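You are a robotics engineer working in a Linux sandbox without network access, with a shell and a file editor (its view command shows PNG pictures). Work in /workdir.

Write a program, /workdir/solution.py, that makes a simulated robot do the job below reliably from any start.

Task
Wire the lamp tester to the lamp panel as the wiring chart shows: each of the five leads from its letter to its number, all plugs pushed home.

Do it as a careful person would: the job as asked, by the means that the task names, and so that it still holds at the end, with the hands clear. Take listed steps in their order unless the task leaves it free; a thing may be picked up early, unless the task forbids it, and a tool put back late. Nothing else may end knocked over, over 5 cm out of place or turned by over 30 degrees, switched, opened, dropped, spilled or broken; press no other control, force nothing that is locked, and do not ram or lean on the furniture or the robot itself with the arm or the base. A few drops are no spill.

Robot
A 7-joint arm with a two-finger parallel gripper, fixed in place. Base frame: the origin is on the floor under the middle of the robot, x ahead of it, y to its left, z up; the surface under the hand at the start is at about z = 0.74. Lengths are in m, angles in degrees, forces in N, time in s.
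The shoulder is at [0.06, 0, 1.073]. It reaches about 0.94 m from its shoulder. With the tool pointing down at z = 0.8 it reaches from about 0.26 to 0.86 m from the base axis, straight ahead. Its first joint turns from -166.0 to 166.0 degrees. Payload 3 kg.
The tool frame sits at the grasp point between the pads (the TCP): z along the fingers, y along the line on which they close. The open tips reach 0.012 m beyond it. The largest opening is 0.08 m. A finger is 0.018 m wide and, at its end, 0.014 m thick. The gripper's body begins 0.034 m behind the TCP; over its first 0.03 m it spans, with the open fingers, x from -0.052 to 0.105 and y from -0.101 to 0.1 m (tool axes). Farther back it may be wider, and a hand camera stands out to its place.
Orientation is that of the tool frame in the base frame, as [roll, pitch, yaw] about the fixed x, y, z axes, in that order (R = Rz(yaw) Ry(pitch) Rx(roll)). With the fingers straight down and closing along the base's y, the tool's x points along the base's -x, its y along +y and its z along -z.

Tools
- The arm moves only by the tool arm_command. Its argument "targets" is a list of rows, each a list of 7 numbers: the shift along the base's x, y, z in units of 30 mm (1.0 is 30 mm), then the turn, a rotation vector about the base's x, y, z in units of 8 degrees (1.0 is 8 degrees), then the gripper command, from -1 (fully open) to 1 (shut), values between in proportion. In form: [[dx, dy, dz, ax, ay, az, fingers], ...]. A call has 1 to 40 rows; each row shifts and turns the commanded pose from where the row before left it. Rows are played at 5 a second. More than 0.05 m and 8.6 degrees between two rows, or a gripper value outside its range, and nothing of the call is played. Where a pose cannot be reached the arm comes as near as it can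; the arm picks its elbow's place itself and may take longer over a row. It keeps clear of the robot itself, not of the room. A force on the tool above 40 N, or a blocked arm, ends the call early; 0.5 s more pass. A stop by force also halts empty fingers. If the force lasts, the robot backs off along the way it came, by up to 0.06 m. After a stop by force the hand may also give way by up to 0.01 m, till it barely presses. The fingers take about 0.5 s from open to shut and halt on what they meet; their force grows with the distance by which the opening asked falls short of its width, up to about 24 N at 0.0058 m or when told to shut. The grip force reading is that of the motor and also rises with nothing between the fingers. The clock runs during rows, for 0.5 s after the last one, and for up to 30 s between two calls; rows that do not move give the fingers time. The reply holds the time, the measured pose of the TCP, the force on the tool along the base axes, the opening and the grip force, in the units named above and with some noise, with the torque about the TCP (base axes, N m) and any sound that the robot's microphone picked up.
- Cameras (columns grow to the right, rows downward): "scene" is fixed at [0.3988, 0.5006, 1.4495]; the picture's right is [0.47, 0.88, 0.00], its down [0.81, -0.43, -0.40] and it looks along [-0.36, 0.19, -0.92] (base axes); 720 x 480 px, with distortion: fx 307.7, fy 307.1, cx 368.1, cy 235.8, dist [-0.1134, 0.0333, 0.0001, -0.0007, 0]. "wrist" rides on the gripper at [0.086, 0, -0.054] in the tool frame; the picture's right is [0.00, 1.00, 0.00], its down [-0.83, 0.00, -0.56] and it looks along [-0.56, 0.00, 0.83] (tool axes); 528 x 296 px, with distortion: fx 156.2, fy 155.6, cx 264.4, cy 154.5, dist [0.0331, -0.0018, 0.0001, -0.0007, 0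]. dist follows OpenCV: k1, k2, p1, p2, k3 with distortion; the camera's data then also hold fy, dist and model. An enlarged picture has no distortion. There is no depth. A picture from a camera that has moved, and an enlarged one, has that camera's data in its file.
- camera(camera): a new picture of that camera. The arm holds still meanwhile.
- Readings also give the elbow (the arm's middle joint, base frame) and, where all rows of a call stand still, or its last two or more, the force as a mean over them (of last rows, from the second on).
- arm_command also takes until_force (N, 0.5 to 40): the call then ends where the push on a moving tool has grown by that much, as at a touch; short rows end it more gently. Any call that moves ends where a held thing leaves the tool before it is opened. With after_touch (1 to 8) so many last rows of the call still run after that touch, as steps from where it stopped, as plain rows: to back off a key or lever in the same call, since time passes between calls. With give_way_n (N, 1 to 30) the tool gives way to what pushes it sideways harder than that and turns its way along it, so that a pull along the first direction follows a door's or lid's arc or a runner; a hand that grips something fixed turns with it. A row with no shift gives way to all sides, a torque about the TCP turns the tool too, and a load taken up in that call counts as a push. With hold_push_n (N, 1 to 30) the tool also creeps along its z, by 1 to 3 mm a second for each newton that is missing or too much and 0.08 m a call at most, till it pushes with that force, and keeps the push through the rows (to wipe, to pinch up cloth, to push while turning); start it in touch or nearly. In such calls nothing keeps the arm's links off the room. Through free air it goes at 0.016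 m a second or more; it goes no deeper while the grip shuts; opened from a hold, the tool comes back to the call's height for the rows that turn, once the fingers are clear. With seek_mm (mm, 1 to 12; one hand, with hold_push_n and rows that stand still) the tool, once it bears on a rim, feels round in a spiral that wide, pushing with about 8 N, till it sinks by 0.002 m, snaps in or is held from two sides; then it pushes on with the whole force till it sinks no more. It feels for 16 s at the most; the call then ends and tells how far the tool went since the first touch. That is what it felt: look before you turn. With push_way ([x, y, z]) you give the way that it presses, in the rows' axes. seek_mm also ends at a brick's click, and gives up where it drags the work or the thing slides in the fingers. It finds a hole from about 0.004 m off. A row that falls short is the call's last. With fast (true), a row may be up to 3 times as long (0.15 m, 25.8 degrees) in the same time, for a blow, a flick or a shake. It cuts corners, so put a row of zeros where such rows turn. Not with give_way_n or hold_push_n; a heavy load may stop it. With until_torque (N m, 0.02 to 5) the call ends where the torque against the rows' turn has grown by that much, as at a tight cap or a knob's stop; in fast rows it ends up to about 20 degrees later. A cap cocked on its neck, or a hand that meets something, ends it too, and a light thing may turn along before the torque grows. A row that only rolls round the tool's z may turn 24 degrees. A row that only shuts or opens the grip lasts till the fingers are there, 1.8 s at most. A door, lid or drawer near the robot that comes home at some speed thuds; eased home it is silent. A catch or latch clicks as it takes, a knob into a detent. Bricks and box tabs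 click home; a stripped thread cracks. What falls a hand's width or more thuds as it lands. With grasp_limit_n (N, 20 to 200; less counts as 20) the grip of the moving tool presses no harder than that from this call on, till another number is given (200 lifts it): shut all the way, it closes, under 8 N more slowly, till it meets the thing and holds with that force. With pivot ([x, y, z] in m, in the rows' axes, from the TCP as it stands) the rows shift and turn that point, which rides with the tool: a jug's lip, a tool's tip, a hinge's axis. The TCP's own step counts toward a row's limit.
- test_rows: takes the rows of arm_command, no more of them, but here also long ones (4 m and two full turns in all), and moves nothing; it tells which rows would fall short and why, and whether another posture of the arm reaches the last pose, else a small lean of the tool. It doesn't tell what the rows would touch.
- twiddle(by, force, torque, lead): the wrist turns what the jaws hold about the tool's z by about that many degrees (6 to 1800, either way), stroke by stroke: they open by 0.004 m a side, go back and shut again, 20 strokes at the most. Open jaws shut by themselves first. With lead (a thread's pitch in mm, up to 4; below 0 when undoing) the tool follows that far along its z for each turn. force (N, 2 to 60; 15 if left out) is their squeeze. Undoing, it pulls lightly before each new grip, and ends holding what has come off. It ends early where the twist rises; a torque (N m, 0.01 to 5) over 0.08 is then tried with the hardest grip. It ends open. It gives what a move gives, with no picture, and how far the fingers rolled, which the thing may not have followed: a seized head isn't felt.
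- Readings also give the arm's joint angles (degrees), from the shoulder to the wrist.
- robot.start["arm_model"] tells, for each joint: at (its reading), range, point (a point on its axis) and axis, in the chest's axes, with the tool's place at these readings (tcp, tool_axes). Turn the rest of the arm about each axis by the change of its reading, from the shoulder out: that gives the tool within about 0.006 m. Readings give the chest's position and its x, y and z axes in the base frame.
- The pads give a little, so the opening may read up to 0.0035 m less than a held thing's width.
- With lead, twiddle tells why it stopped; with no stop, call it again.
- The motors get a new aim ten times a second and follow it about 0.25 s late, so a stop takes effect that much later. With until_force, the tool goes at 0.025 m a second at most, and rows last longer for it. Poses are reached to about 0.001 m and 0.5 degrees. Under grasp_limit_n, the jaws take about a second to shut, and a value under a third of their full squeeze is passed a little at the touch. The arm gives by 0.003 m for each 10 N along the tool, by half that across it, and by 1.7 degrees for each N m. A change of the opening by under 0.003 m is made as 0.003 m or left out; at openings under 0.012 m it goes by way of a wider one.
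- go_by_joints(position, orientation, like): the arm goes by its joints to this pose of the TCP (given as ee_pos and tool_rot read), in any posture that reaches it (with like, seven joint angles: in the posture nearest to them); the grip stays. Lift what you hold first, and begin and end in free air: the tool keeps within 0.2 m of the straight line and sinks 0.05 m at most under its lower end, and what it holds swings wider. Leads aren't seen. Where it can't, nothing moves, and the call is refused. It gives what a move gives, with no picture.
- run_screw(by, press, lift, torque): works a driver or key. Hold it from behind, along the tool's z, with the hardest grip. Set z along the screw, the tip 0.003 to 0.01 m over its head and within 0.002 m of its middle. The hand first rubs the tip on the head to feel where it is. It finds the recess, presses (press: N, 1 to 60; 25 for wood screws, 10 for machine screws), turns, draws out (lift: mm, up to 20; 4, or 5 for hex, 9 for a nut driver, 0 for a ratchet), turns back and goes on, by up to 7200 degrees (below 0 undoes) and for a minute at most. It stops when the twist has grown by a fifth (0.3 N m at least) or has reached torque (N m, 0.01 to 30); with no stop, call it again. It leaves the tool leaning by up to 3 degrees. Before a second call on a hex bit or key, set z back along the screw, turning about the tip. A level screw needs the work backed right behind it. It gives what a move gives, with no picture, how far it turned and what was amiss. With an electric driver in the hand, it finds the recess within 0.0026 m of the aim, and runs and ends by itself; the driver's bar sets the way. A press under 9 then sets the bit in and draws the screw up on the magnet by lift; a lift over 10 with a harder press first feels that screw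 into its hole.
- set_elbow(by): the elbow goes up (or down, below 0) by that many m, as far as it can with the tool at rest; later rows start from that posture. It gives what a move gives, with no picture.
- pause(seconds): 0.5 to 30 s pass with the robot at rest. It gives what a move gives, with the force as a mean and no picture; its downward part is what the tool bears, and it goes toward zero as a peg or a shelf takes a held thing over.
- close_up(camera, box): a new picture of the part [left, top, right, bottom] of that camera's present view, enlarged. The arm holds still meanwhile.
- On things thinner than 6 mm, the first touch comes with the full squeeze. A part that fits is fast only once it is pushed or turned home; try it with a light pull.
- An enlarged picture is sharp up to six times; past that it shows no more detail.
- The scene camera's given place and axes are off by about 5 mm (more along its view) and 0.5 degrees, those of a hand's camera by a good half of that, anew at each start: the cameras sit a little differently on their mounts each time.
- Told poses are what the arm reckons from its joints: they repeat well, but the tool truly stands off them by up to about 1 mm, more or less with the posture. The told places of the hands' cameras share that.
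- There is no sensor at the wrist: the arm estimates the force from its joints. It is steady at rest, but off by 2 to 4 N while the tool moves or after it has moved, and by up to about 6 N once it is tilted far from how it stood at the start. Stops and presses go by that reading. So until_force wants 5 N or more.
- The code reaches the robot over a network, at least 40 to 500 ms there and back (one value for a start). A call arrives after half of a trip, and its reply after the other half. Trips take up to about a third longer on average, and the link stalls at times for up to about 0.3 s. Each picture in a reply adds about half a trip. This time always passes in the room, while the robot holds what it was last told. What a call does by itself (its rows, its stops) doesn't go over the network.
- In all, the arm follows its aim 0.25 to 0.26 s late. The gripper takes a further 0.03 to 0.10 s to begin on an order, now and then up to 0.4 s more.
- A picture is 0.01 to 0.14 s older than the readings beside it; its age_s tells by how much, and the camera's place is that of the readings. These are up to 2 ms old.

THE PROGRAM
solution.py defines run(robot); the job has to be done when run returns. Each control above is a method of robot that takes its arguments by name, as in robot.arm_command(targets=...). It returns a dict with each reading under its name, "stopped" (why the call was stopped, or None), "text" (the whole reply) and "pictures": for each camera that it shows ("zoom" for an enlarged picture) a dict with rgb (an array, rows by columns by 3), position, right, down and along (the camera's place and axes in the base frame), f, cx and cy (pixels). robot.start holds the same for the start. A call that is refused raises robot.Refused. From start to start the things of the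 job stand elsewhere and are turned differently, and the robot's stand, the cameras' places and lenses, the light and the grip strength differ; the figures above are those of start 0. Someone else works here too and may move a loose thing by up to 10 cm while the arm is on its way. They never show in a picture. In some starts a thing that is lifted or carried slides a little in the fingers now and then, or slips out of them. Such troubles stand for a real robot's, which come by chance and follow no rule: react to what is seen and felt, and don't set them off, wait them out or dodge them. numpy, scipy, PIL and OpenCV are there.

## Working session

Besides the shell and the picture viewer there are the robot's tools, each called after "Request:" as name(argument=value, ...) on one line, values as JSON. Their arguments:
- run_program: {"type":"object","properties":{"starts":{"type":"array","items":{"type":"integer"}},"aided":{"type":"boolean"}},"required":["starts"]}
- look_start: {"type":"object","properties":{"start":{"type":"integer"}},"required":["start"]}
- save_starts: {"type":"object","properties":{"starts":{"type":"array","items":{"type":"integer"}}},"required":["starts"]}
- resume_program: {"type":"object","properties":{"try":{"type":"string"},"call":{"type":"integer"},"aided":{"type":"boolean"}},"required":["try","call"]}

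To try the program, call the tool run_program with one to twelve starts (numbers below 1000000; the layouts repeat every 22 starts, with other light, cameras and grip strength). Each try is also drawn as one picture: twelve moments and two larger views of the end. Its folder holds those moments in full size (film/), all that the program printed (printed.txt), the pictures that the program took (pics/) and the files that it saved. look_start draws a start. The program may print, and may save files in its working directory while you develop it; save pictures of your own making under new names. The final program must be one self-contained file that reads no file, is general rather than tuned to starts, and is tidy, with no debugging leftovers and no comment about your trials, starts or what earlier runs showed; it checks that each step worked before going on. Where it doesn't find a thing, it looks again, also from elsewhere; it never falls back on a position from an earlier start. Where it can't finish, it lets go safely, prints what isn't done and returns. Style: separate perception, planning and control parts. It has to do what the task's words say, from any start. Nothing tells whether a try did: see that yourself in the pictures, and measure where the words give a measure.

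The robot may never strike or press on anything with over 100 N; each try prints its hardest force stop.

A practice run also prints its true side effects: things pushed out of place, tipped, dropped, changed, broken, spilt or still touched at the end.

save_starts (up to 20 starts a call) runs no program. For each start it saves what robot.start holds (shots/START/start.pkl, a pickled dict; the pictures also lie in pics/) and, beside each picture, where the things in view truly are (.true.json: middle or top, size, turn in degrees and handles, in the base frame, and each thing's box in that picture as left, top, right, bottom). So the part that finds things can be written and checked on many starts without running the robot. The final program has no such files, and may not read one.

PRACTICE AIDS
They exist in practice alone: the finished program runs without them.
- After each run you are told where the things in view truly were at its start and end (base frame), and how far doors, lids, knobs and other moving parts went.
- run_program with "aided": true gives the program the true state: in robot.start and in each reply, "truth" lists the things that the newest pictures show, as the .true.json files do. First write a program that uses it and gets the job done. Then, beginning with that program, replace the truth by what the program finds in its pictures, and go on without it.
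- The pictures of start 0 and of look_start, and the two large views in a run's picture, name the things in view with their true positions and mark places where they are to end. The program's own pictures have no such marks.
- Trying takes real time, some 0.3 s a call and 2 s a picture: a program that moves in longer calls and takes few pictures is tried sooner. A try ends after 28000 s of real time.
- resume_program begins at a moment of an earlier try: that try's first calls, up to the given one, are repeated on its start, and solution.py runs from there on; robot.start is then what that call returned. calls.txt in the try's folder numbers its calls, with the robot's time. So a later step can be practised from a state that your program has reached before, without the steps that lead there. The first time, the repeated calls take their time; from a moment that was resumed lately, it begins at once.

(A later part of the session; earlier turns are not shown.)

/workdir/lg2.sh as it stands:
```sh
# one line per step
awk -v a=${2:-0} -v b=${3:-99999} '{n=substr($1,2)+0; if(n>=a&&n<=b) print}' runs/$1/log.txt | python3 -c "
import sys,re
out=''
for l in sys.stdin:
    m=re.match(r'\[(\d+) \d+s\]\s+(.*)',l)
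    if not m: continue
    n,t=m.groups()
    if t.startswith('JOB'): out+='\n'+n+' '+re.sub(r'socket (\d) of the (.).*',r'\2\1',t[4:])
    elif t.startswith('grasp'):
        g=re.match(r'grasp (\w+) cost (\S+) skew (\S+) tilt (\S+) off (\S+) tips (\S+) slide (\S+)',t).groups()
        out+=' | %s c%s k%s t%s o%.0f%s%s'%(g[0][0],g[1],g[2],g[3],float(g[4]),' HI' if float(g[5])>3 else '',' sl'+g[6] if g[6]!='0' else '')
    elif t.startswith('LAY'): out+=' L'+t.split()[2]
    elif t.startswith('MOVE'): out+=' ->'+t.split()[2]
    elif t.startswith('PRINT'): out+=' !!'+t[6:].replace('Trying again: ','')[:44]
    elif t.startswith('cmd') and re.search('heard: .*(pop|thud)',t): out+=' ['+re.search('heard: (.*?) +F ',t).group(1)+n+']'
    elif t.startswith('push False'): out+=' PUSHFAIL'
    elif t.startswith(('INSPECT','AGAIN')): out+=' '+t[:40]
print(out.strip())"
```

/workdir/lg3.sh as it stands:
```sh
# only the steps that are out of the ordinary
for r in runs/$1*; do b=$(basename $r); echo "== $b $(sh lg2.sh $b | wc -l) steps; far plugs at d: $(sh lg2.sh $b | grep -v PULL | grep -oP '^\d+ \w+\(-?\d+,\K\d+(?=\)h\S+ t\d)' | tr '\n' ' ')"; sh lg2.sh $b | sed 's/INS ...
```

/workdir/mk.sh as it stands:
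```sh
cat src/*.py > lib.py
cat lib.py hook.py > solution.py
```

```bash
cd /workdir && sh mk.sh && python3 lint.py && python3 -c "import solution" && grep -n "^FAILSETUP\|^FILM\|^FORCE" hook.py
```

```text
never read: ['_', '__init__']
undefined: set()
2082 lines
90:FILM=0
91:FORCE=set()
97:FAILSETUP=0
```

Request:
run_program(starts=[68,90,92,70,82,104,109,111,105,110,108,100], aided=true)

```text
start 68: the program ran to its end; ended at 955 s after 460 calls; force stops 0; side effects: none; picture: runs/037_start68/film.png
truly, at the start (base frame, m): green lead middle [0.267, 0.261, 0.742]; green plug middle [0.193, 0.363, 0.746], turned -154.0 degrees; green plug middle [0.232, 0.383, 0.746], turned -154.0 degrees; white lead middle [0.307, 0.425, 0.743]; white plug middle [0.188, 0.469, 0.746], turned -119.0 degrees; white plug middle [0.211, 0.505, 0.746], turned -123.0 degrees; red lead middle [0.356, 0.438, 0.743]; red plug middle [0.263, 0.526, 0.746], turned -140.0 degrees; red plug middle [0.299, 0.552, 0.746], turned -144.0 degrees; blue lead middle [0.451, 0.576, 0.743]; blue plug middle [0.335, 0.626, 0.746], turned -123.0 degrees; blue plug middle [0.359, 0.663, 0.746], turned -123.0 degrees; yellow lead middle [0.515, 0.637, 0.743]; yellow plug middle [0.422, 0.7, 0.746], turned -112.0 degrees; yellow plug middle [0.438, 0.741, 0.746], turned -112.0 degrees; wiring chart middle [0.048, 0.792, 0.873], turned 46.0 degrees
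truly, at the end (base frame, m): green lead middle [0.335, 0.532, 0.764]; green plug middle [0.357, 0.698, 0.78], turned -135.0 degrees; green plug middle [0.171, 0.511, 0.78], turned 45.0 degrees; white lead middle [0.366, 0.54, 0.758]; white plug middle [0.224, 0.565, 0.78], turned -135.0 degrees; white plug middle [0.33, 0.671, 0.78], turned -135.0 degrees; red lead middle [0.284, 0.478, 0.758]; red plug middle [0.117, 0.457, 0.78], turned -135.0 degrees; red plug middle [0.303, 0.644, 0.78], turned -135.0 degrees; blue lead middle [0.361, 0.559, 0.759]; blue plug middle [0.384, 0.725, 0.78], turned -135.0 degrees; blue plug middle [0.198, 0.538, 0.78], turned 45.0 degrees; yellow lead middle [0.281, 0.461, 0.76]; yellow plug middle [0.144, 0.484, 0.78], turned -135.0 degrees; yellow plug middle [0.277, 0.617, 0.78], turned -134.0 degrees; brake washer middle [0.559, 0.707, 0.744], turned 45.0 degrees
All five leads are plugged in as the chart shows.
filled 10 calls 460 real 1389

start 90: the program ran to its end; ended at 753 s after 380 calls; force stops 1, the hardest at 40 N; side effects: none; picture: runs/037_start90/film.png
truly, at the start (base frame, m): green lead middle [0.267, 0.261, 0.742]; green plug middle [0.193, 0.363, 0.746], turned -154.0 degrees; green plug middle [0.232, 0.383, 0.746], turned -154.0 degrees; white lead middle [0.307, 0.425, 0.743]; white plug middle [0.188, 0.469, 0.746], turned -119.0 degrees; white plug middle [0.211, 0.505, 0.746], turned -123.0 degrees; red lead middle [0.356, 0.438, 0.743]; red plug middle [0.263, 0.526, 0.746], turned -140.0 degrees; red plug middle [0.299, 0.552, 0.746], turned -144.0 degrees; blue lead middle [0.451, 0.577, 0.743]; blue plug middle [0.335, 0.626, 0.746], turned -123.0 degrees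; blue plug middle [0.359, 0.663, 0.746], turned -123.0 degrees; yellow lead middle [0.515, 0.637, 0.743]; yellow plug middle [0.422, 0.7, 0.746], turned -112.0 degrees; yellow plug middle [0.438, 0.741, 0.746], turned -112.0 degrees
truly, at the end (base frame, m): green lead middle [0.335, 0.531, 0.766]; green plug middle [0.357, 0.698, 0.78], turned -135.0 degrees; green plug middle [0.17, 0.511, 0.78], turned 45.0 degrees; white lead middle [0.368, 0.543, 0.759]; white plug middle [0.224, 0.565, 0.78], turned -135.0 degrees; white plug middle [0.33, 0.671, 0.78], turned -135.0 degrees; red lead middle [0.283, 0.477, 0.759]; red plug middle [0.117, 0.457, 0.78], turned -135.0 degrees; red plug middle [0.303, 0.644, 0.78], turned -136.0 degrees; blue lead middle [0.364, 0.557, 0.759]; blue plug middle [0.198, 0.538, 0.78], turned -134.0 degrees; blue plug middle [0.384, 0.724, 0.78], turned -136.0 degrees; yellow lead middle [0.28, 0.46, 0.761]; yellow plug middle [0.144, 0.484, 0.78], turned -135.0 degrees; yellow plug middle [0.277, 0.617, 0.78], turned -135.0 degrees; brake washer middle [0.558, 0.707, 0.744], turned 45.0 degrees
All five leads are plugged in as the chart shows.
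filled 10 calls 380 real 1139

start 92: the program ran to its end; ended at 678 s after 378 calls; force stops 0; side effects: none; picture: runs/037_start92/film.png
truly, at the start (base frame, m): green lead middle [0.284, 0.328, 0.742]; green plug middle [0.205, 0.427, 0.746], turned -151.0 degrees; green plug middle [0.243, 0.448, 0.746], turned -151.0 degrees; white lead middle [0.438, 0.376, 0.743]; white plug middle [0.327, 0.436, 0.746], turned -128.0 degrees; white plug middle [0.354, 0.471, 0.746], turned -128.0 degrees; red lead middle [0.414, 0.441, 0.743]; red plug middle [0.338, 0.543, 0.746], turned -153.0 degrees; red plug middle [0.378, 0.563, 0.746], turned -153.0 degrees; blue lead middle [0.521, 0.482, 0.743]; blue plug middle [0.427, 0.566, 0.746], turned -142.0 degrees; blue plug middle [0.461, 0.594, 0.746], turned -142.0 degrees; yellow lead middle [0.662, 0.538, 0.743]; yellow plug middle [0.54, 0.573, 0.746], turned -116.0 degrees; yellow plug middle [0.559, 0.612, 0.746], turned -116.0 degrees
truly, at the end (base frame, m): green lead middle [0.406, 0.531, 0.772]; green plug middle [0.428, 0.698, 0.78], turned -135.0 degrees; green plug middle [0.241, 0.511, 0.78], turned 45.0 degrees; white lead middle [0.435, 0.538, 0.76]; white plug middle [0.295, 0.565, 0.78], turned -135.0 degrees; white plug middle [0.401, 0.671, 0.78], turned -135.0 degrees; red lead middle [0.351, 0.479, 0.758]; red plug middle [0.374, 0.644, 0.78], turned -135.0 degrees; red plug middle [0.188, 0.457, 0.78], turned 45.0 degrees; blue lead middle [0.436, 0.559, 0.76]; blue plug middle [0.268, 0.538, 0.78], turned -135.0 degrees; blue plug middle [0.455, 0.725, 0.78], turned -135.0 degrees; yellow lead middle [0.359, 0.467, 0.762]; yellow plug middle [0.347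, 0.617, 0.78], turned -135.0 degrees; yellow plug middle [0.215, 0.484, 0.78], turned 45.0 degrees; brake washer middle [0.629, 0.707, 0.744], turned 45.0 degrees
All five leads are plugged in as the chart shows.
filled 10 calls 378 real 997

start 70: the program ran to its end; ended at 800 s after 385 calls; force stops 0; side effects: none; picture: runs/037_start70/film.png
truly, at the start (base frame, m): green lead middle [0.284, 0.328, 0.742]; green plug middle [0.205, 0.427, 0.746], turned -151.0 degrees; green plug middle [0.243, 0.448, 0.746], turned -151.0 degrees; white lead middle [0.438, 0.376, 0.743]; white plug middle [0.327, 0.437, 0.746], turned -128.0 degrees; white plug middle [0.354, 0.471, 0.746], turned -128.0 degrees; red lead middle [0.414, 0.441, 0.743]; red plug middle [0.338, 0.543, 0.746], turned -153.0 degrees; red plug middle [0.378, 0.563, 0.746], turned -153.0 degrees; blue lead middle [0.521, 0.482, 0.743]; blue plug middle [0.426, 0.567, 0.746], turned -142.0 degrees; blue plug middle [0.461, 0.594, 0.746], turned -142.0 degrees; yellow lead middle [0.662, 0.538, 0.743]; yellow plug middle [0.54, 0.573, 0.746], turned -116.0 degrees; yellow plug middle [0.559, 0.612, 0.746], turned -116.0 degrees
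truly, at the end (base frame, m): green lead middle [0.406, 0.531, 0.771]; green plug middle [0.428, 0.698, 0.78], turned -135.0 degrees; green plug middle [0.241, 0.511, 0.78], turned 45.0 degrees; white lead middle [0.435, 0.538, 0.759]; white plug middle [0.295, 0.565, 0.78], turned -135.0 degrees; white plug middle [0.401, 0.671, 0.78], turned -135.0 degrees; red lead middle [0.355, 0.478, 0.759]; red plug middle [0.188, 0.457, 0.78], turned -135.0 degrees; red plug middle [0.374, 0.644, 0.78], turned -135.0 degrees; blue lead middle [0.435, 0.558, 0.76]; blue plug middle [0.268, 0.538, 0.78], turned -135.0 degrees; blue plug middle [0.455, 0.725, 0.78], turned -135.0 degrees; yellow lead middle [0.36, 0.469, 0.762]; yellow plug middle [0.347, 0.617, 0.78], turned -135.0 degrees; yellow plug middle [0.214, 0.484, 0.78], turned 45.0 degrees; brake washer middle [0.629, 0.707, 0.744], turned 45.0 degrees
All five leads are plugged in as the chart shows.
filled 10 calls 385 real 1129

start 82: the program ran to its end; ended at 762 s after 399 calls; force stops 0; side effects: none; picture: runs/037_start82/film.png
truly, at the start (base frame, m): green lead middle [0.383, 0.34, 0.743]; green plug middle [0.284, 0.42, 0.746], turned -139.0 degrees; green plug middle [0.318, 0.449, 0.746], turned -138.0 degrees; white lead middle [0.386, 0.409, 0.743]; white plug middle [0.315, 0.514, 0.746], turned -156.0 degrees; white plug middle [0.355, 0.531, 0.746], turned -156.0 degrees; red lead middle [0.511, 0.518, 0.743]; red plug middle [0.396, 0.567, 0.746], turned -124.0 degrees; red plug middle [0.418, 0.606, 0.746], turned -121.0 degrees; blue lead middle [0.576, 0.485, 0.743]; blue plug middle [0.493, 0.58, 0.746], turned -146.0 degrees; blue plug middle [0.534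, 0.606, 0.746], turned -148.0 degrees; yellow lead middle [0.558, 0.588, 0.744]; yellow plug middle [0.455, 0.659, 0.746], turned -137.0 degrees; yellow plug middle [0.484, 0.693, 0.746], turned -140.0 degrees
truly, at the end (base frame, m): green lead middle [0.437, 0.566, 0.76]; green plug middle [0.463, 0.733, 0.78], turned -135.0 degrees; green plug middle [0.277, 0.546, 0.78], turned 45.0 degrees; white lead middle [0.415, 0.57, 0.769]; white plug middle [0.436, 0.706, 0.78], turned 45.0 degrees; white plug middle [0.33, 0.6, 0.78], turned 45.0 degrees; red lead middle [0.39, 0.514, 0.761]; red plug middle [0.223, 0.493, 0.78], turned -135.0 degrees; red plug middle [0.41, 0.679, 0.78], turned -135.0 degrees; blue lead middle [0.466, 0.598, 0.757]; blue plug middle [0.49, 0.76, 0.78], turned -135.0 degrees; blue plug middle [0.304, 0.573, 0.78], turned 45.0 degrees; yellow lead middle [0.4, 0.506, 0.76]; yellow plug middle [0.25, 0.52, 0.78], turned -135.0 degrees; yellow plug middle [0.383, 0.652, 0.78], turned -135.0 degrees; brake washer middle [0.665, 0.742, 0.744], turned 45.0 degrees
All five leads are plugged in as the chart shows.
filled 10 calls 399 real 1141

start 104: the program ran to its end; ended at 721 s after 383 calls; force stops 0; side effects: none; picture: runs/037_start104/film.png
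truly, at the start (base frame, m): green lead middle [0.383, 0.341, 0.743]; green plug middle [0.284, 0.42, 0.746], turned -139.0 degrees; green plug middle [0.317, 0.449, 0.746], turned -138.0 degrees; white lead middle [0.386, 0.409, 0.743]; white plug middle [0.315, 0.515, 0.746], turned -156.0 degrees; white plug middle [0.355, 0.531, 0.746], turned -156.0 degrees; red lead middle [0.511, 0.518, 0.743]; red plug middle [0.396, 0.567, 0.746], turned -124.0 degrees; red plug middle [0.417, 0.606, 0.746], turned -121.0 degrees; blue lead middle [0.576, 0.485, 0.743]; blue plug middle [0.493, 0.58, 0.746], turned -146.0 degrees; blue plug middle [0.533, 0.606, 0.746], turned -148.0 degrees; yellow lead middle [0.558, 0.588, 0.744]; yellow plug middle [0.455, 0.659, 0.746], turned -137.0 degrees; yellow plug middle [0.484, 0.693, 0.746], turned -140.0 degrees
truly, at the end (base frame, m): green lead middle [0.438, 0.564, 0.762]; green plug middle [0.463, 0.733, 0.78], turned 45.0 degrees; green plug middle [0.277, 0.547, 0.78], turned 45.0 degrees; white lead middle [0.462, 0.565, 0.768]; white plug middle [0.436, 0.706, 0.78], turned -135.0 degrees; white plug middle [0.33, 0.6, 0.78], turned 45.0 degrees; red lead middle [0.388, 0.513, 0.758]; red plug middle [0.409, 0.679, 0.78], turned -135.0 degrees; red plug middle [0.223, 0.493, 0.78], turned 45.0 degrees; blue lead middle [0.466, 0.593, 0.758]; blue plug middle [0.303, 0.573, 0.78], turned -135.0 degrees; blue plug middle [0.49, 0.76, 0.78], turned -135.0 degrees; yellow lead middle [0.395, 0.501, 0.762]; yellow plug middle [0.383, 0.653, 0.78], turned 45.0 degrees; yellow plug middle [0.25, 0.52, 0.78], turned 46.0 degrees; brake washer middle [0.665, 0.743, 0.744], turned 45.0 degrees
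All five leads are plugged in as the chart shows.
filled 10 calls 383 real 1173

start 109: the program ran to its end; ended at 679 s after 379 calls; force stops 0; side effects: none; picture: runs/037_start109/film.png
truly, at the start (base frame, m): green lead middle [0.246, 0.375, 0.743]; green plug middle [0.135, 0.433, 0.746], turned -127.0 degrees; green plug middle [0.158, 0.468, 0.746], turned -131.0 degrees; white lead middle [0.205, 0.457, 0.743]; white plug middle [0.119, 0.55, 0.746], turned -146.0 degrees; white plug middle [0.156, 0.574, 0.746], turned -148.0 degrees; red lead middle [0.327, 0.423, 0.743]; red plug middle [0.221, 0.492, 0.746], turned -131.0 degrees; red plug middle [0.248, 0.521, 0.746], turned -138.0 degrees; blue lead middle [0.303, 0.533, 0.743]; blue plug middle [0.209, 0.618, 0.746], turned -142.0 degrees; blue plug middle [0.243, 0.645, 0.746], turned -142.0 degrees; yellow lead middle [0.405, 0.611, 0.743]; yellow plug middle [0.344, 0.722, 0.746], turned -161.0 degrees; yellow plug middle [0.386, 0.736, 0.746], turned -161.0 degrees
truly, at the end (base frame, m): green lead middle [0.255, 0.604, 0.763]; green plug middle [0.286, 0.768, 0.78], turned -135.0 degrees; green plug middle [0.1, 0.582, 0.78], turned 45.0 degrees; white lead middle [0.289, 0.604, 0.759]; white plug middle [0.26, 0.742, 0.78], turned -135.0 degrees; white plug middle [0.154, 0.636, 0.78], turned 55.0 degrees; red lead middle [0.22, 0.556, 0.762]; red plug middle [0.046, 0.528, 0.78], turned -135.0 degrees; red plug middle [0.233, 0.715, 0.78], turned -135.0 degrees; blue lead middle [0.289, 0.628, 0.758]; blue plug middle [0.313, 0.795, 0.78], turned -135.0 degrees; blue plug middle [0.127, 0.609, 0.78], turned 45.0 degrees; yellow lead middle [0.231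, 0.552, 0.762]; yellow plug middle [0.073, 0.555, 0.78], turned -135.0 degrees; yellow plug middle [0.206, 0.688, 0.78], turned -135.0 degrees; brake washer middle [0.488, 0.778, 0.744], turned 45.0 degrees
All five leads are plugged in as the chart shows.
filled 10 calls 379 real 1056

start 111: the program ran to its end; ended at 731 s after 388 calls; force stops 0; side effects: none; picture: runs/037_start111/film.png
truly, at the start (base frame, m): green lead middle [0.4, 0.357, 0.743]; green plug middle [0.286, 0.412, 0.746], turned -126.0 degrees; green plug middle [0.312, 0.447, 0.746], turned -126.0 degrees; white lead middle [0.464, 0.473, 0.743]; white plug middle [0.394, 0.578, 0.746], turned -157.0 degrees; white plug middle [0.435, 0.596, 0.746], turned -157.0 degrees; red lead middle [0.503, 0.35, 0.743]; red plug middle [0.416, 0.443, 0.746], turned -147.0 degrees; red plug middle [0.453, 0.467, 0.746], turned -147.0 degrees; blue lead middle [0.597, 0.447, 0.743]; blue plug middle [0.516, 0.544, 0.746], turned -150.0 degrees; blue plug middle [0.554, 0.566, 0.746], turned -150.0 degrees; yellow lead middle [0.61, 0.57, 0.743]; yellow plug middle [0.552, 0.683, 0.746], turned -163.0 degrees; yellow plug middle [0.594, 0.696, 0.746], turned -163.0 degrees
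truly, at the end (base frame, m): green lead middle [0.471, 0.528, 0.77]; green plug middle [0.499, 0.698, 0.78], turned -135.0 degrees; green plug middle [0.312, 0.511, 0.78], turned 45.0 degrees; white lead middle [0.503, 0.535, 0.757]; white plug middle [0.366, 0.565, 0.78], turned -135.0 degrees; white plug middle [0.472, 0.671, 0.78], turned -135.0 degrees; red lead middle [0.422, 0.478, 0.757]; red plug middle [0.445, 0.644, 0.78], turned -135.0 degrees; red plug middle [0.259, 0.457, 0.779], turned 45.0 degrees; blue lead middle [0.505, 0.558, 0.759]; blue plug middle [0.339, 0.538, 0.78], turned -135.0 degrees; blue plug middle [0.526, 0.725, 0.78], turned -135.0 degrees; yellow lead middle [0.445, 0.484, 0.77]; yellow plug middle [0.285, 0.484, 0.78], turned -135.0 degrees; yellow plug middle [0.418, 0.617, 0.78], turned -135.0 degrees; brake washer middle [0.7, 0.707, 0.744], turned 45.0 degrees
All five leads are plugged in as the chart shows.
filled 10 calls 388 real 1085

start 105: the program ran to its end; ended at 778 s after 417 calls; force stops 0; side effects: none; picture: runs/037_start105/film.png
truly, at the start (base frame, m): green lead middle [0.308, 0.337, 0.743]; green plug middle [0.209, 0.416, 0.746], turned -138.0 degrees; green plug middle [0.241, 0.445, 0.746], turned -138.0 degrees; white lead middle [0.374, 0.382, 0.743]; white plug middle [0.281, 0.468, 0.746], turned -143.0 degrees; white plug middle [0.316, 0.494, 0.746], turned -143.0 degrees; red lead middle [0.527, 0.463, 0.743]; red plug middle [0.402, 0.479, 0.746], turned -107.0 degrees; red plug middle [0.415, 0.521, 0.746], turned -107.0 degrees; blue lead middle [0.475, 0.502, 0.745]; blue plug middle [0.39, 0.6, 0.746], turned -163.0 degrees; blue plug middle [0.432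, 0.613, 0.746], turned -163.0 degrees; yellow lead middle [0.605, 0.617, 0.743]; yellow plug middle [0.512, 0.703, 0.746], turned -143.0 degrees; yellow plug middle [0.547, 0.729, 0.746], turned -143.0 degrees; wiring chart middle [0.131, 0.786, 0.873], turned 49.0 degrees
truly, at the end (base frame, m): green lead middle [0.404, 0.531, 0.766]; green plug middle [0.428, 0.698, 0.78], turned -134.0 degrees; green plug middle [0.241, 0.511, 0.78], turned 45.0 degrees; white lead middle [0.415, 0.526, 0.764]; white plug middle [0.401, 0.671, 0.78], turned -135.0 degrees; white plug middle [0.295, 0.565, 0.78], turned 45.0 degrees; red lead middle [0.359, 0.487, 0.758]; red plug middle [0.188, 0.457, 0.78], turned -135.0 degrees; red plug middle [0.374, 0.644, 0.78], turned -135.0 degrees; blue lead middle [0.43, 0.56, 0.757]; blue plug middle [0.455, 0.725, 0.78], turned -135.0 degrees; blue plug middle [0.268, 0.538, 0.78], turned 45.0 degrees; yellow lead middle [0.36, 0.468, 0.763]; yellow plug middle [0.347, 0.617, 0.78], turned -135.0 degrees; yellow plug middle [0.215, 0.484, 0.78], turned 45.0 degrees; brake washer middle [0.631, 0.708, 0.744], turned 46.0 degrees
All five leads are plugged in as the chart shows.
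filled 10 calls 417 real 1118

start 110: the program ran to its end; ended at 753 s after 359 calls; force stops 0; side effects: none; picture: runs/037_start110/film.png
truly, at the start (base frame, m): green lead middle [0.232, 0.332, 0.743]; green plug middle [0.131, 0.408, 0.746], turned -135.0 degrees; green plug middle [0.163, 0.438, 0.746], turned -144.0 degrees; white lead middle [0.312, 0.333, 0.743]; white plug middle [0.229, 0.43, 0.746], turned -149.0 degrees; white plug middle [0.277, 0.455, 0.746], turned -151.0 degrees; red lead middle [0.298, 0.432, 0.743]; red plug middle [0.222, 0.534, 0.746], turned -153.0 degrees; red plug middle [0.261, 0.554, 0.746], turned -154.0 degrees; blue lead middle [0.442, 0.532, 0.743]; blue plug middle [0.332, 0.594, 0.746], turned -130.0 degrees; blue plug middle [0.36, 0.628, 0.746], turned -130.0 degrees; yellow lead middle [0.53, 0.599, 0.743]; yellow plug middle [0.429, 0.655, 0.746], turned -109.0 degrees; yellow plug middle [0.443, 0.696, 0.746], turned -109.0 degrees
truly, at the end (base frame, m): green lead middle [0.336, 0.532, 0.766]; green plug middle [0.357, 0.698, 0.78], turned -135.0 degrees; green plug middle [0.171, 0.511, 0.779], turned 47.0 degrees; white lead middle [0.357, 0.532, 0.76]; white plug middle [0.33, 0.671, 0.78], turned -135.0 degrees; white plug middle [0.224, 0.565, 0.78], turned 46.0 degrees; red lead middle [0.281, 0.476, 0.76]; red plug middle [0.117, 0.457, 0.78], turned -134.0 degrees; red plug middle [0.303, 0.644, 0.78], turned -135.0 degrees; blue lead middle [0.364, 0.559, 0.759]; blue plug middle [0.197, 0.538, 0.78], turned -135.0 degrees; blue plug middle [0.384, 0.725, 0.78], turned -135.0 degrees; yellow lead middle [0.281, 0.46, 0.761]; yellow plug middle [0.144,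 0.484, 0.78], turned -135.0 degrees; yellow plug middle [0.277, 0.617, 0.78], turned -135.0 degrees; brake washer middle [0.558, 0.707, 0.744], turned 45.0 degrees
All five leads are plugged in as the chart shows.
filled 10 calls 359 real 1089

start 108: the program ran to its end; ended at 657 s after 363 calls; force stops 0; side effects: none; picture: runs/037_start108/film.png
truly, at the start (base frame, m): green lead middle [0.286, 0.346, 0.743]; green plug middle [0.192, 0.431, 0.746], turned -142.0 degrees; green plug middle [0.227, 0.458, 0.746], turned -142.0 degrees; white lead middle [0.395, 0.413, 0.744]; white plug middle [0.277, 0.463, 0.746], turned -122.0 degrees; white plug middle [0.303, 0.496, 0.746], turned -129.0 degrees; red lead middle [0.386, 0.477, 0.743]; red plug middle [0.309, 0.578, 0.746], turned -153.0 degrees; red plug middle [0.349, 0.598, 0.746], turned -152.0 degrees; blue lead middle [0.505, 0.597, 0.743]; blue plug middle [0.385, 0.638, 0.746], turned -119.0 degrees; blue plug middle [0.406, 0.677, 0.746], turned -119.0 degrees; yellow lead middle [0.597, 0.609, 0.743]; yellow plug middle [0.488, 0.675, 0.746], turned -131.0 degrees; yellow plug middle [0.517, 0.708, 0.746], turned -131.0 degrees
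truly, at the end (base frame, m): green lead middle [0.371, 0.566, 0.77]; green plug middle [0.393, 0.733, 0.78], turned -135.0 degrees; green plug middle [0.206, 0.546, 0.78], turned 45.0 degrees; white lead middle [0.4, 0.573, 0.759]; white plug middle [0.26, 0.6, 0.78], turned -135.0 degrees; white plug middle [0.366, 0.706, 0.78], turned -135.0 degrees; red lead middle [0.316, 0.515, 0.761]; red plug middle [0.339, 0.679, 0.78], turned -135.0 degrees; red plug middle [0.152, 0.493, 0.78], turned 46.0 degrees; blue lead middle [0.4, 0.594, 0.759]; blue plug middle [0.233, 0.573, 0.78], turned -135.0 degrees; blue plug middle [0.42, 0.76, 0.78], turned -135.0 degrees; yellow lead middle [0.326, 0.505, 0.762]; yellow plug middle [0.312, 0.652, 0.78], turned -135.0 degrees; yellow plug middle [0.179, 0.519, 0.78], turned 45.0 degrees; brake washer middle [0.594, 0.742, 0.744], turned 45.0 degrees
All five leads are plugged in as the chart shows.
filled 10 calls 363 real 1018

start 100: the program ran to its end; ended at 693 s after 368 calls; force stops 0; side effects: none; picture: runs/037_start100/film.png
truly, at the start (base frame, m): green lead middle [0.251, 0.303, 0.743]; green plug middle [0.165, 0.396, 0.746], turned -147.0 degrees; green plug middle [0.202, 0.42, 0.746], turned -147.0 degrees; white lead middle [0.359, 0.344, 0.743]; white plug middle [0.256, 0.417, 0.746], turned -136.0 degrees; white plug middle [0.288, 0.448, 0.746], turned -136.0 degrees; red lead middle [0.346, 0.457, 0.743]; red plug middle [0.249, 0.545, 0.746], turned -161.0 degrees; red plug middle [0.291, 0.559, 0.746], turned -161.0 degrees; blue lead middle [0.418, 0.489, 0.743]; blue plug middle [0.33, 0.581, 0.746], turned -144.0 degrees; blue plug middle [0.367, 0.603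, 0.746], turned -154.0 degrees; yellow lead middle [0.46, 0.511, 0.743]; yellow plug middle [0.413, 0.628, 0.746], turned -165.0 degrees; yellow plug middle [0.456, 0.638, 0.746], turned -168.0 degrees
truly, at the end (base frame, m): green lead middle [0.334, 0.531, 0.764]; green plug middle [0.357, 0.698, 0.78], turned -135.0 degrees; green plug middle [0.171, 0.511, 0.78], turned 45.0 degrees; white lead middle [0.362, 0.535, 0.759]; white plug middle [0.224, 0.565, 0.78], turned -135.0 degrees; white plug middle [0.331, 0.671, 0.78], turned -134.0 degrees; red lead middle [0.282, 0.478, 0.765]; red plug middle [0.117, 0.457, 0.78], turned -141.0 degrees; red plug middle [0.303, 0.644, 0.78], turned -136.0 degrees; blue lead middle [0.363, 0.556, 0.759]; blue plug middle [0.198, 0.538, 0.78], turned -135.0 degrees; blue plug middle [0.384, 0.725, 0.78], turned -135.0 degrees; yellow lead middle [0.291, 0.468, 0.766]; yellow plug middle [0.144, 0.484, 0.78], turned -135.0 degrees; yellow plug middle [0.277, 0.617, 0.78], turned -135.0 degrees; brake washer middle [0.559, 0.707, 0.744], turned 45.0 degrees
All five leads are plugged in as the chart shows.
filled 10 calls 368 real 1091
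```

```bash
cd /workdir && cp -r src src_037 && cp lib.py sol_keep.py && sh lg3.sh 037 | cut -c1-200; grep -n -B7 -A6 "40 N" runs/037_start90/log.txt | cut -c1-460; echo; grep -H "until_force': \(8\|16\).0" runs/037*/log.txt | cut -c1-200
```

```text
== 037_start100 10 steps; far plugs at d: 287 270 253 284 280 
93 blue(205,85)h-20s0.86 p5 | b c1.06 k0 t29 o-6 HI sl31 L(73,260)
== 037_start104 11 steps; far plugs at d: 264 278 282 270 254 
28 blue(226,152)h-14s0.91 p5 | b c0.38 k0 t29 o-6 HI L(53,280)
276 yellow(175,16)h-25s0.93 p1 | C c0.56 k0 t0 o-187 ->(153,60)
== 037_start105 11 steps; far plugs at d: 298 287 252 271 290 
209 green(-95,55)h-3s0.66 p4 | b c1.00 k0 t29 o-6 HI L(43,260)
265 yellow(331,67)h-9s0.88 p1 | C c0.52 k6 t0 o-192 ->(313,140)
317 yellow(-43,290)h85s0.89 t2 | b c0.00 k0 t29 o-6 AGAIN socket 1 of the tester 0.001134360 INSPECT False 
== 037_start108 11 steps; far plugs at d: 320 254 254 270 263 
63 red(188,14)h0s0.55PULL p2
== 037_start109 11 steps; far plugs at d: 301 270 267 252 242 
155 white(32,56)h-13s0.84 p3 | C c0.55 k150 t0 o-206 ->(-7,160)
== 037_start110 10 steps; far plugs at d: 286 253 289 247 293 
== 037_start111 12 steps; far plugs at d: 269 303 289 274 263 
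127 white(78,303)h74s0.89 t5 | b c0.37 k0 t29 o-6 HI
213 green(-93,62)h9s0.54 p4
216 green(-91,63)h10s0.91 p4 | b c0.88 k0 t29 o-6 HI L(43,260)
277 yellow(335,79)h-29s0.92 p1 | C c0.65 k20 t0 o-204 ->(293,150)
== 037_start68 16 steps; far plugs at d: 265 256 251 263 278 244 
147 white(72,46)h78s0.95 p3 | C c0.51 k-81 t0 o-140 ->(113,200) [pop160] INSPECT False
178 blue(38,14)h0s0.55PULL p5
181 blue(38,14)h0s0.55PULL p5
184 blue(38,14)h0s0.55PULL p5
187 blue(38,14)h0s0.55PULL p5 | b c0.00 k0 t29 o-6 HI [pop196] L(3,260)
370 yellow(356,37)h22s0.83 p1 | b c0.65 k-36 t38 o-8 L(-47,260)
== 037_start70 11 steps; far plugs at d: 280 255 256 272 304 
273 green(-90,44)h-14s0.67 p4 | C c0.47 k0 t0 o-96 ->(-87,140)
== 037_start82 12 steps; far plugs at d: 263 262 270 276 287 260 
28 blue(177,141)h-11s0.92 p5 | b c0.67 k0 t29 o-6 HI sl10 L(53,270)
275 white(18,64)h-53s0.82 p3 | C c0.50 k-173 t0 o-160 ->(-17,200)
324 white(37,287)h-138s0.95 t5 | b c0.62 k-180 t0 o0 ->(93,260)
== 037_start90 11 steps; far plugs at d: 261 259 247 279 268 
152 white(84,43)h86s0.94 p3 | C c0.51 k-92 t0 o-126 ->(113,200)
291 yellow(356,37)h21s0.83 p1 | b c0.64 k-36 t38 o-8 L(-47,280)
== 037_start92 11 steps; far plugs at d: 290 253 265 284 274 
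274 green(-90,45)h-15s0.68 p4 | C c0.56 k165 t0 o-198 ->(-87,120)
44-[144 282s]    cmd {'until_force': 26.0} stop: stopped in row 26: the force on the tool changed by as much as was ask heard: snap  F [-0.5, -1.1, 0.1] w 0.0112
45-[144 288s]  push True lean 0.0 plug-home [-0.   0.   0.8] w 0.0112 F [-0.5 -1.1  0.1]
46-[149 293s]  gauge [ 2.9  0.3 -0.3 -0.9  0.3] 0.5 blue truth (array([3.8, 0.7, 0.9]), 0, 91)
47-[152 297s] SURVEY y(356,37)h21s0.85 y(314,55)h22s0.73 g(-51,148)h-18s0.89 g(-93,133)h-18s0.85 g(-121,229)h165s0.46 b(64,97)h49s0.44 b(127,148)h34s0.43 b(41,73)h-156s0.43 w(84,43)h86s0.94 w(-17,43)h58s0.93
48-[152 297s] JOB white(84,43)h86s0.94 socket 3 of the panel
49-[155 306s]  close white(86,45)h85s1.00 (array([ 0.4, -0.5, -0.1]), 1, 90)
50-[156 306s]  grasp CORD cost 0.51 skew -92 tilt 0 off -126.5 tips 0.4 slide 0 draw 0.008
51:[163 320s]    cmd {} stop: stopped in row 1: the force on the tool passed its limit at 40 N (the readings are from after the stop); the commanded pose is now the measured one heard: None  F [-0.3, -1.4, 0.1] w 0.004
52-[164 322s]  took w 0.002 off [-0.2  0.3  1.2] F [-0.4 -1.4  0. ]
53-[164 322s]  MOVE to (113,200) turn -45
54-[171 335s] SURVEY y(356,37)h21s0.84 y(314,55)h22s0.74 g(-50,148)h-18s0.88 g(-93,133)h-18s0.85 g(-121,231)h164s0.46 b(309,63)h-52s0.44 w(176,199)h-1s0.99 w(99,112)h28s0.96
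55-[171 335s] JOB white(176,199)h-1s0.99 socket 3 of the panel
56-[174 342s]  close white(175,198)h0s1.00 (array([-0.3,  0.3, -0.1]), 0, 91)
57-[175 342s]  grasp body cost 0.00 skew 0 tilt 29 off -6.0 tips 1.2 slide 0 draw 0.036
```

```bash
cd /workdir; ls; wc -l src/*.py; cat mk.sh; cat hook.py
```

```text
base.py
cam.py
dbg_tail.py
dev.py
dev2.py
e1.py
e2.py
e3.py
e4.py
e5.py
e6.py
e7.py
ed.py
ev.py
exp1.py
hook.py
lg.sh
lg2.sh
lg3.sh
lib.py
lint.py
mk.sh
mont.py
pics
runs
shots
sol_keep.py
solution.py
src
src_015
src_019
src_022
src_023
src_025
src_028
src_030
src_037
start0
t1.py
t10.py
t11.py
t12.py
t13.py
t14.py
t15.py
t16.py
t17.py
t18.py
t19.py
t2.py
t20.py
t21.py
t22.py
t23.py
t24.py
t25.py
t26.py
t27.py
t28.py
t29.py
t3.py
t30.py
t31.py
t32.py
t33.py
t4.py
t5.py
t6.py
t7.py
t8.py
t9.py
v
viz.py
   182 src/00_head.py
    98 src/10_view.py
   143 src/20_boxes.py
    85 src/30_chart.py
   247 src/40_leads.py
   120 src/45_plugs.py
   576 src/50_plan.py
   164 src/60_arm.py
   466 src/70_work.py
  2081 total
cat src/*.py > lib.py
cat lib.py hook.py > solution.py


# ---------------- development logging ----------------
from collections import Counter
import pickle as _pk, time as _time, builtins as _b
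np.set_printoptions(suppress=True,precision=1,linewidth=200)
_D={'gauge':[],'maps':[],'misc':[]}; _S={}
def _log(*a):
    arm=_S.get('arm'); n=_S.get('n',0)
    with open('log.txt','a') as f: _b.print(f"[{n} {arm.reply['clock'] if arm else 0:.0f}s]",*a,file=f)
def print(*a):
    _log('PRINT',*a,'w',_S.get('w')); _b.print(*a)
def _wrap(owner,name,after=None,before=None):
    f=owner[name] if isinstance(owner,dict) else getattr(owner,name)
    def g(*a,**k):
        if before: before(*a,**k)
        r=f(*a,**k)
        if after: after(r,*a,**k)
        return r
    if isinstance(owner,dict): owner[name]=g
    else: setattr(owner,name,g)
class _R:
    def __init__(s,r): s._r=r
    def __getattr__(s,k):
        v=getattr(s._r,k)
        if k in('start','Refused'): return v
        def g(**kw):
            _S['n']=_S.get('n',0)+1; r=v(**kw)
            if r.get('truth'): _S['truth']=r['truth']
            if k=='arm_command' and (r['stopped'] or r.get('heard') or 'out of reach' in r['text']):
                _log('   cmd',{a:b for a,b in kw.items() if a!='targets'},'stop:',(r['stopped'] or '')[:70 if '40 N' not in (r['stopped'] or '') else 400],'heard:',r.get('heard'),'REACH' if 'out of reach' in r['text'] else '','F',r['ft_force'],'w',r['width'])
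            return r
        return g
def _sd(p):
    r=_S['room']; return f"({r.right(p)*1000+113:.0f},{r.out(p)*1000:.0f})"
def _pl(p): return f"{p.colour}{_sd(p.centre)}h{wrap(p.heading-135):.0f}s{p.score:.2f}"
def _true(colour,centre):
    T=[t for t in _S.get('truth',[]) if t['name']==colour+' plug']
    return min(T,key=lambda t:np.linalg.norm(t['centre']-centre)) if T else None
def _gr(g): return f"{'CORD' if g.on_cord else 'body'} cost {g.cost:.2f} skew {wrap(g.pose.heading-g.plug.heading):.0f} tilt {g.pose.tilt:.0f} off {(g.pose.position-g.plug.centre)@level(g.plug.heading)*1000:.1f} tips {(g.pose.position[2]-pad_drop(g.pose.tilt)-_S['room'].bench)*1000:.1f}"
def _map(m,plugs,tag):
    im=np.clip(m._rgb,0,255).astype(np.uint8).copy()
    for p in plugs:
        c=m.sheet.cells(p.at(np.array([-.014,.014,.024,.014,-.014]),np.array([-.006,-.006,0,.006,.006])))
        cv2.polylines(im,[np.round(c*16).astype(np.int32)],True,(255,0,255),1,cv2.LINE_AA,4)
    cv2.imwrite(f"{tag}{_S['n']:03d}.png",im[:,:,::-1])
_wrap(Arm,'__init__',lambda r,s,*a:_S.update(arm=s))
_wrap(Room,'__init__',lambda r,s,*a:(_S.update(room=s),_D.update(boxes=[(b.centre,b.heading) for b in s.boxes],mount=_S['arm'].mount),_log('boxes',[(b.centre*1000,round(b.heading,2)) for b in s.boxes],_S['arm'].mount*1000)))
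_wrap(globals(),'read_chart',lambda r,v,l:(_D['misc'].append(('chart',v.picture)),_log('chart',r)))
_wrap(globals(),'socket_labels',lambda r,v,b:_D['misc'].append(('front',v.picture)))
_wrap(BenchMap,'__init__',lambda r,s,v,sh,room,*a:_D['maps'].append((_S['n'],v.picture,(v.hand[0].origin,v.hand[0].axes,v.hand[1]),(sh.middle,sh.right,sh.up,sh.half,sh.cell),[k.filled for k in room.sockets],s.hue,_S.get('truth'))))
_wrap(BenchMap,'__init__',lambda r,s,v,sh,*a:setattr(s,'_rgb',v.sample(sh.points())[0]))
def _job(r,pl,bench,*a):
    P=[p for c in COLOURS for p in bench.plugs(c)]; _map(bench,P,'s')
    _log('SURVEY',' '.join(_pl(p).replace(p.colour,p.colour[0]) for p in P))
    if r: _log('JOB',_pl(r.plug)+('PULL' if r.source else ''),r.socket.name)
_wrap(Planner,'next_job',_job)
def _close(r,s,plug,*a):
    if r[1] is None: _map(r[0],[],'c'); _log(' close None'); return
    _map(r[0],[r[1]],'c'); t=_true(plug.colour,r[1].centre)
    _log(' close',_pl(r[1]),t and (Frame.level(r[1].centre,r[1].heading).local(t['centre'])*1000,round((t['yaw']-r[1].heading)%180-90),t['tilt']))
_wrap(Wiring,'close_look',_close)
_wrap(Wiring,'take',lambda r,s,g:_log(' took w',s.arm.width,'off',(s.arm.position-g.pose.position)*1000,'F',np.array(s.arm.reply["ft_force"])),lambda s,g:_log(' grasp',_gr(g),'slide %.0f'%(np.linalg.norm(g.entry.position-g.pose.position)*1000),'draw',g.draw))
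_wrap(Wiring,'check_hold',before=lambda s,*a:_S.update(w=s.arm.width))
_wrap(globals(),'top_colours',lambda r,v,p,b,f:b<0.001 and _log(' alone',Counter(colour_of(x)[0] for x in r).most_common(3)))
_wrap(Wiring,'move_plug',before=lambda s,g,p:_log(' MOVE to',_sd(p.frame.at(g.held.origin)),'turn',round(p.heading-g.pose.heading)))
def _fit(r,s,spans):
    pl=s.moved(r[0]); c=colour_of(top_colours(s.view,pl,.002,.012)); t=_true(c,pl.origin)
    _D['gauge'].append((_S['n'],s.view.picture,s.expected.origin,s.expected.axes,spans,r,t))
    _log(' gauge',r[0]*[1e3,1e3,1e3,1,1],round(r[1],2),c,'truth',t and (s.expected.local(t['centre'])*1000,round((t['yaw']-135)%180-90),t['tilt']))
_wrap(PlugGauge,'fit',_fit)
def _push(r,s,sock,held,**k):
    _log(' push',r,'lean',s.arm.pose.lean,'plug-home',sock.plug().local(s.arm.frame.at(held.origin))*1000,'w',s.arm.width,'F',np.array(s.arm.reply["ft_force"]))
_wrap(Wiring,'insert',_push)
_wrap(Wiring,'push_again',lambda r,s,k,g:_log(' AGAIN',k.name,g,k.filled))
_wrap(Wiring,'inspect',lambda r,s:_log('INSPECT',r))
_run=run
def run(robot):
    t=_time.time()
    try: _run(_R(robot))
    finally:
        _pk.dump(_D,open('D.pkl','wb')); _log('END real',round(_time.time()-t))
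        if 'room' in _S: _b.print('filled',sum(k.filled for k in _S['room'].sockets),'calls',_S['n'],'real',round(_time.time()-t))
def _film(tag):
    if _S.get('film',0)>0:
        r=_S["arm"].robot.camera(camera="scene"); cv2.imwrite(f"f{_S['n']:03d}.png",r['pictures']['scene']['rgb'][:,:,::-1])
        _log('  film',_sd(_S['arm'].position),round(_S['arm'].position[2]-.74,3),[(t['name'][0],_sd(np.array(t['centre'])),round(t['centre'][2]-.74,3)) for t in _S.get('truth',[]) if t['name']==tag+' plug'])
_wrap(Wiring,'lay_afresh',before=lambda s,g,l:(_log(' LAY to',_sd(l.origin)),_S.update(film=FILM)),after=lambda *a:_S.update(film=0))
_wrap(Wiring,'carry',lambda r,s,g,*a,**k:_film(g.plug.colour))
FILM=0
FORCE=set()
def _force(pl,bench,filled):
    if filled.colour in FORCE:
        FORCE.discard(filled.colour); pl.attempts+=[Plug(filled.colour,np.zeros(3),0.0)]*3
_wrap(Planner,'second_end',before=_force)

FAILSETUP=0
def _fs(r,*a):
    if _S.get('fs',0)<FAILSETUP:
        _S['fs']=_S.get('fs',0)+1; raise Trouble('forced')
_wrap(Setup,'chart',_fs)
_wrap(globals(),'adjust',lambda r,s,b:len(s)>4 and _log('adjust',len(s),[len(x[2]) for x in s],round(r[2],2),[(k.centre*1000,round(k.heading,2)) for k in r[1]]))
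```

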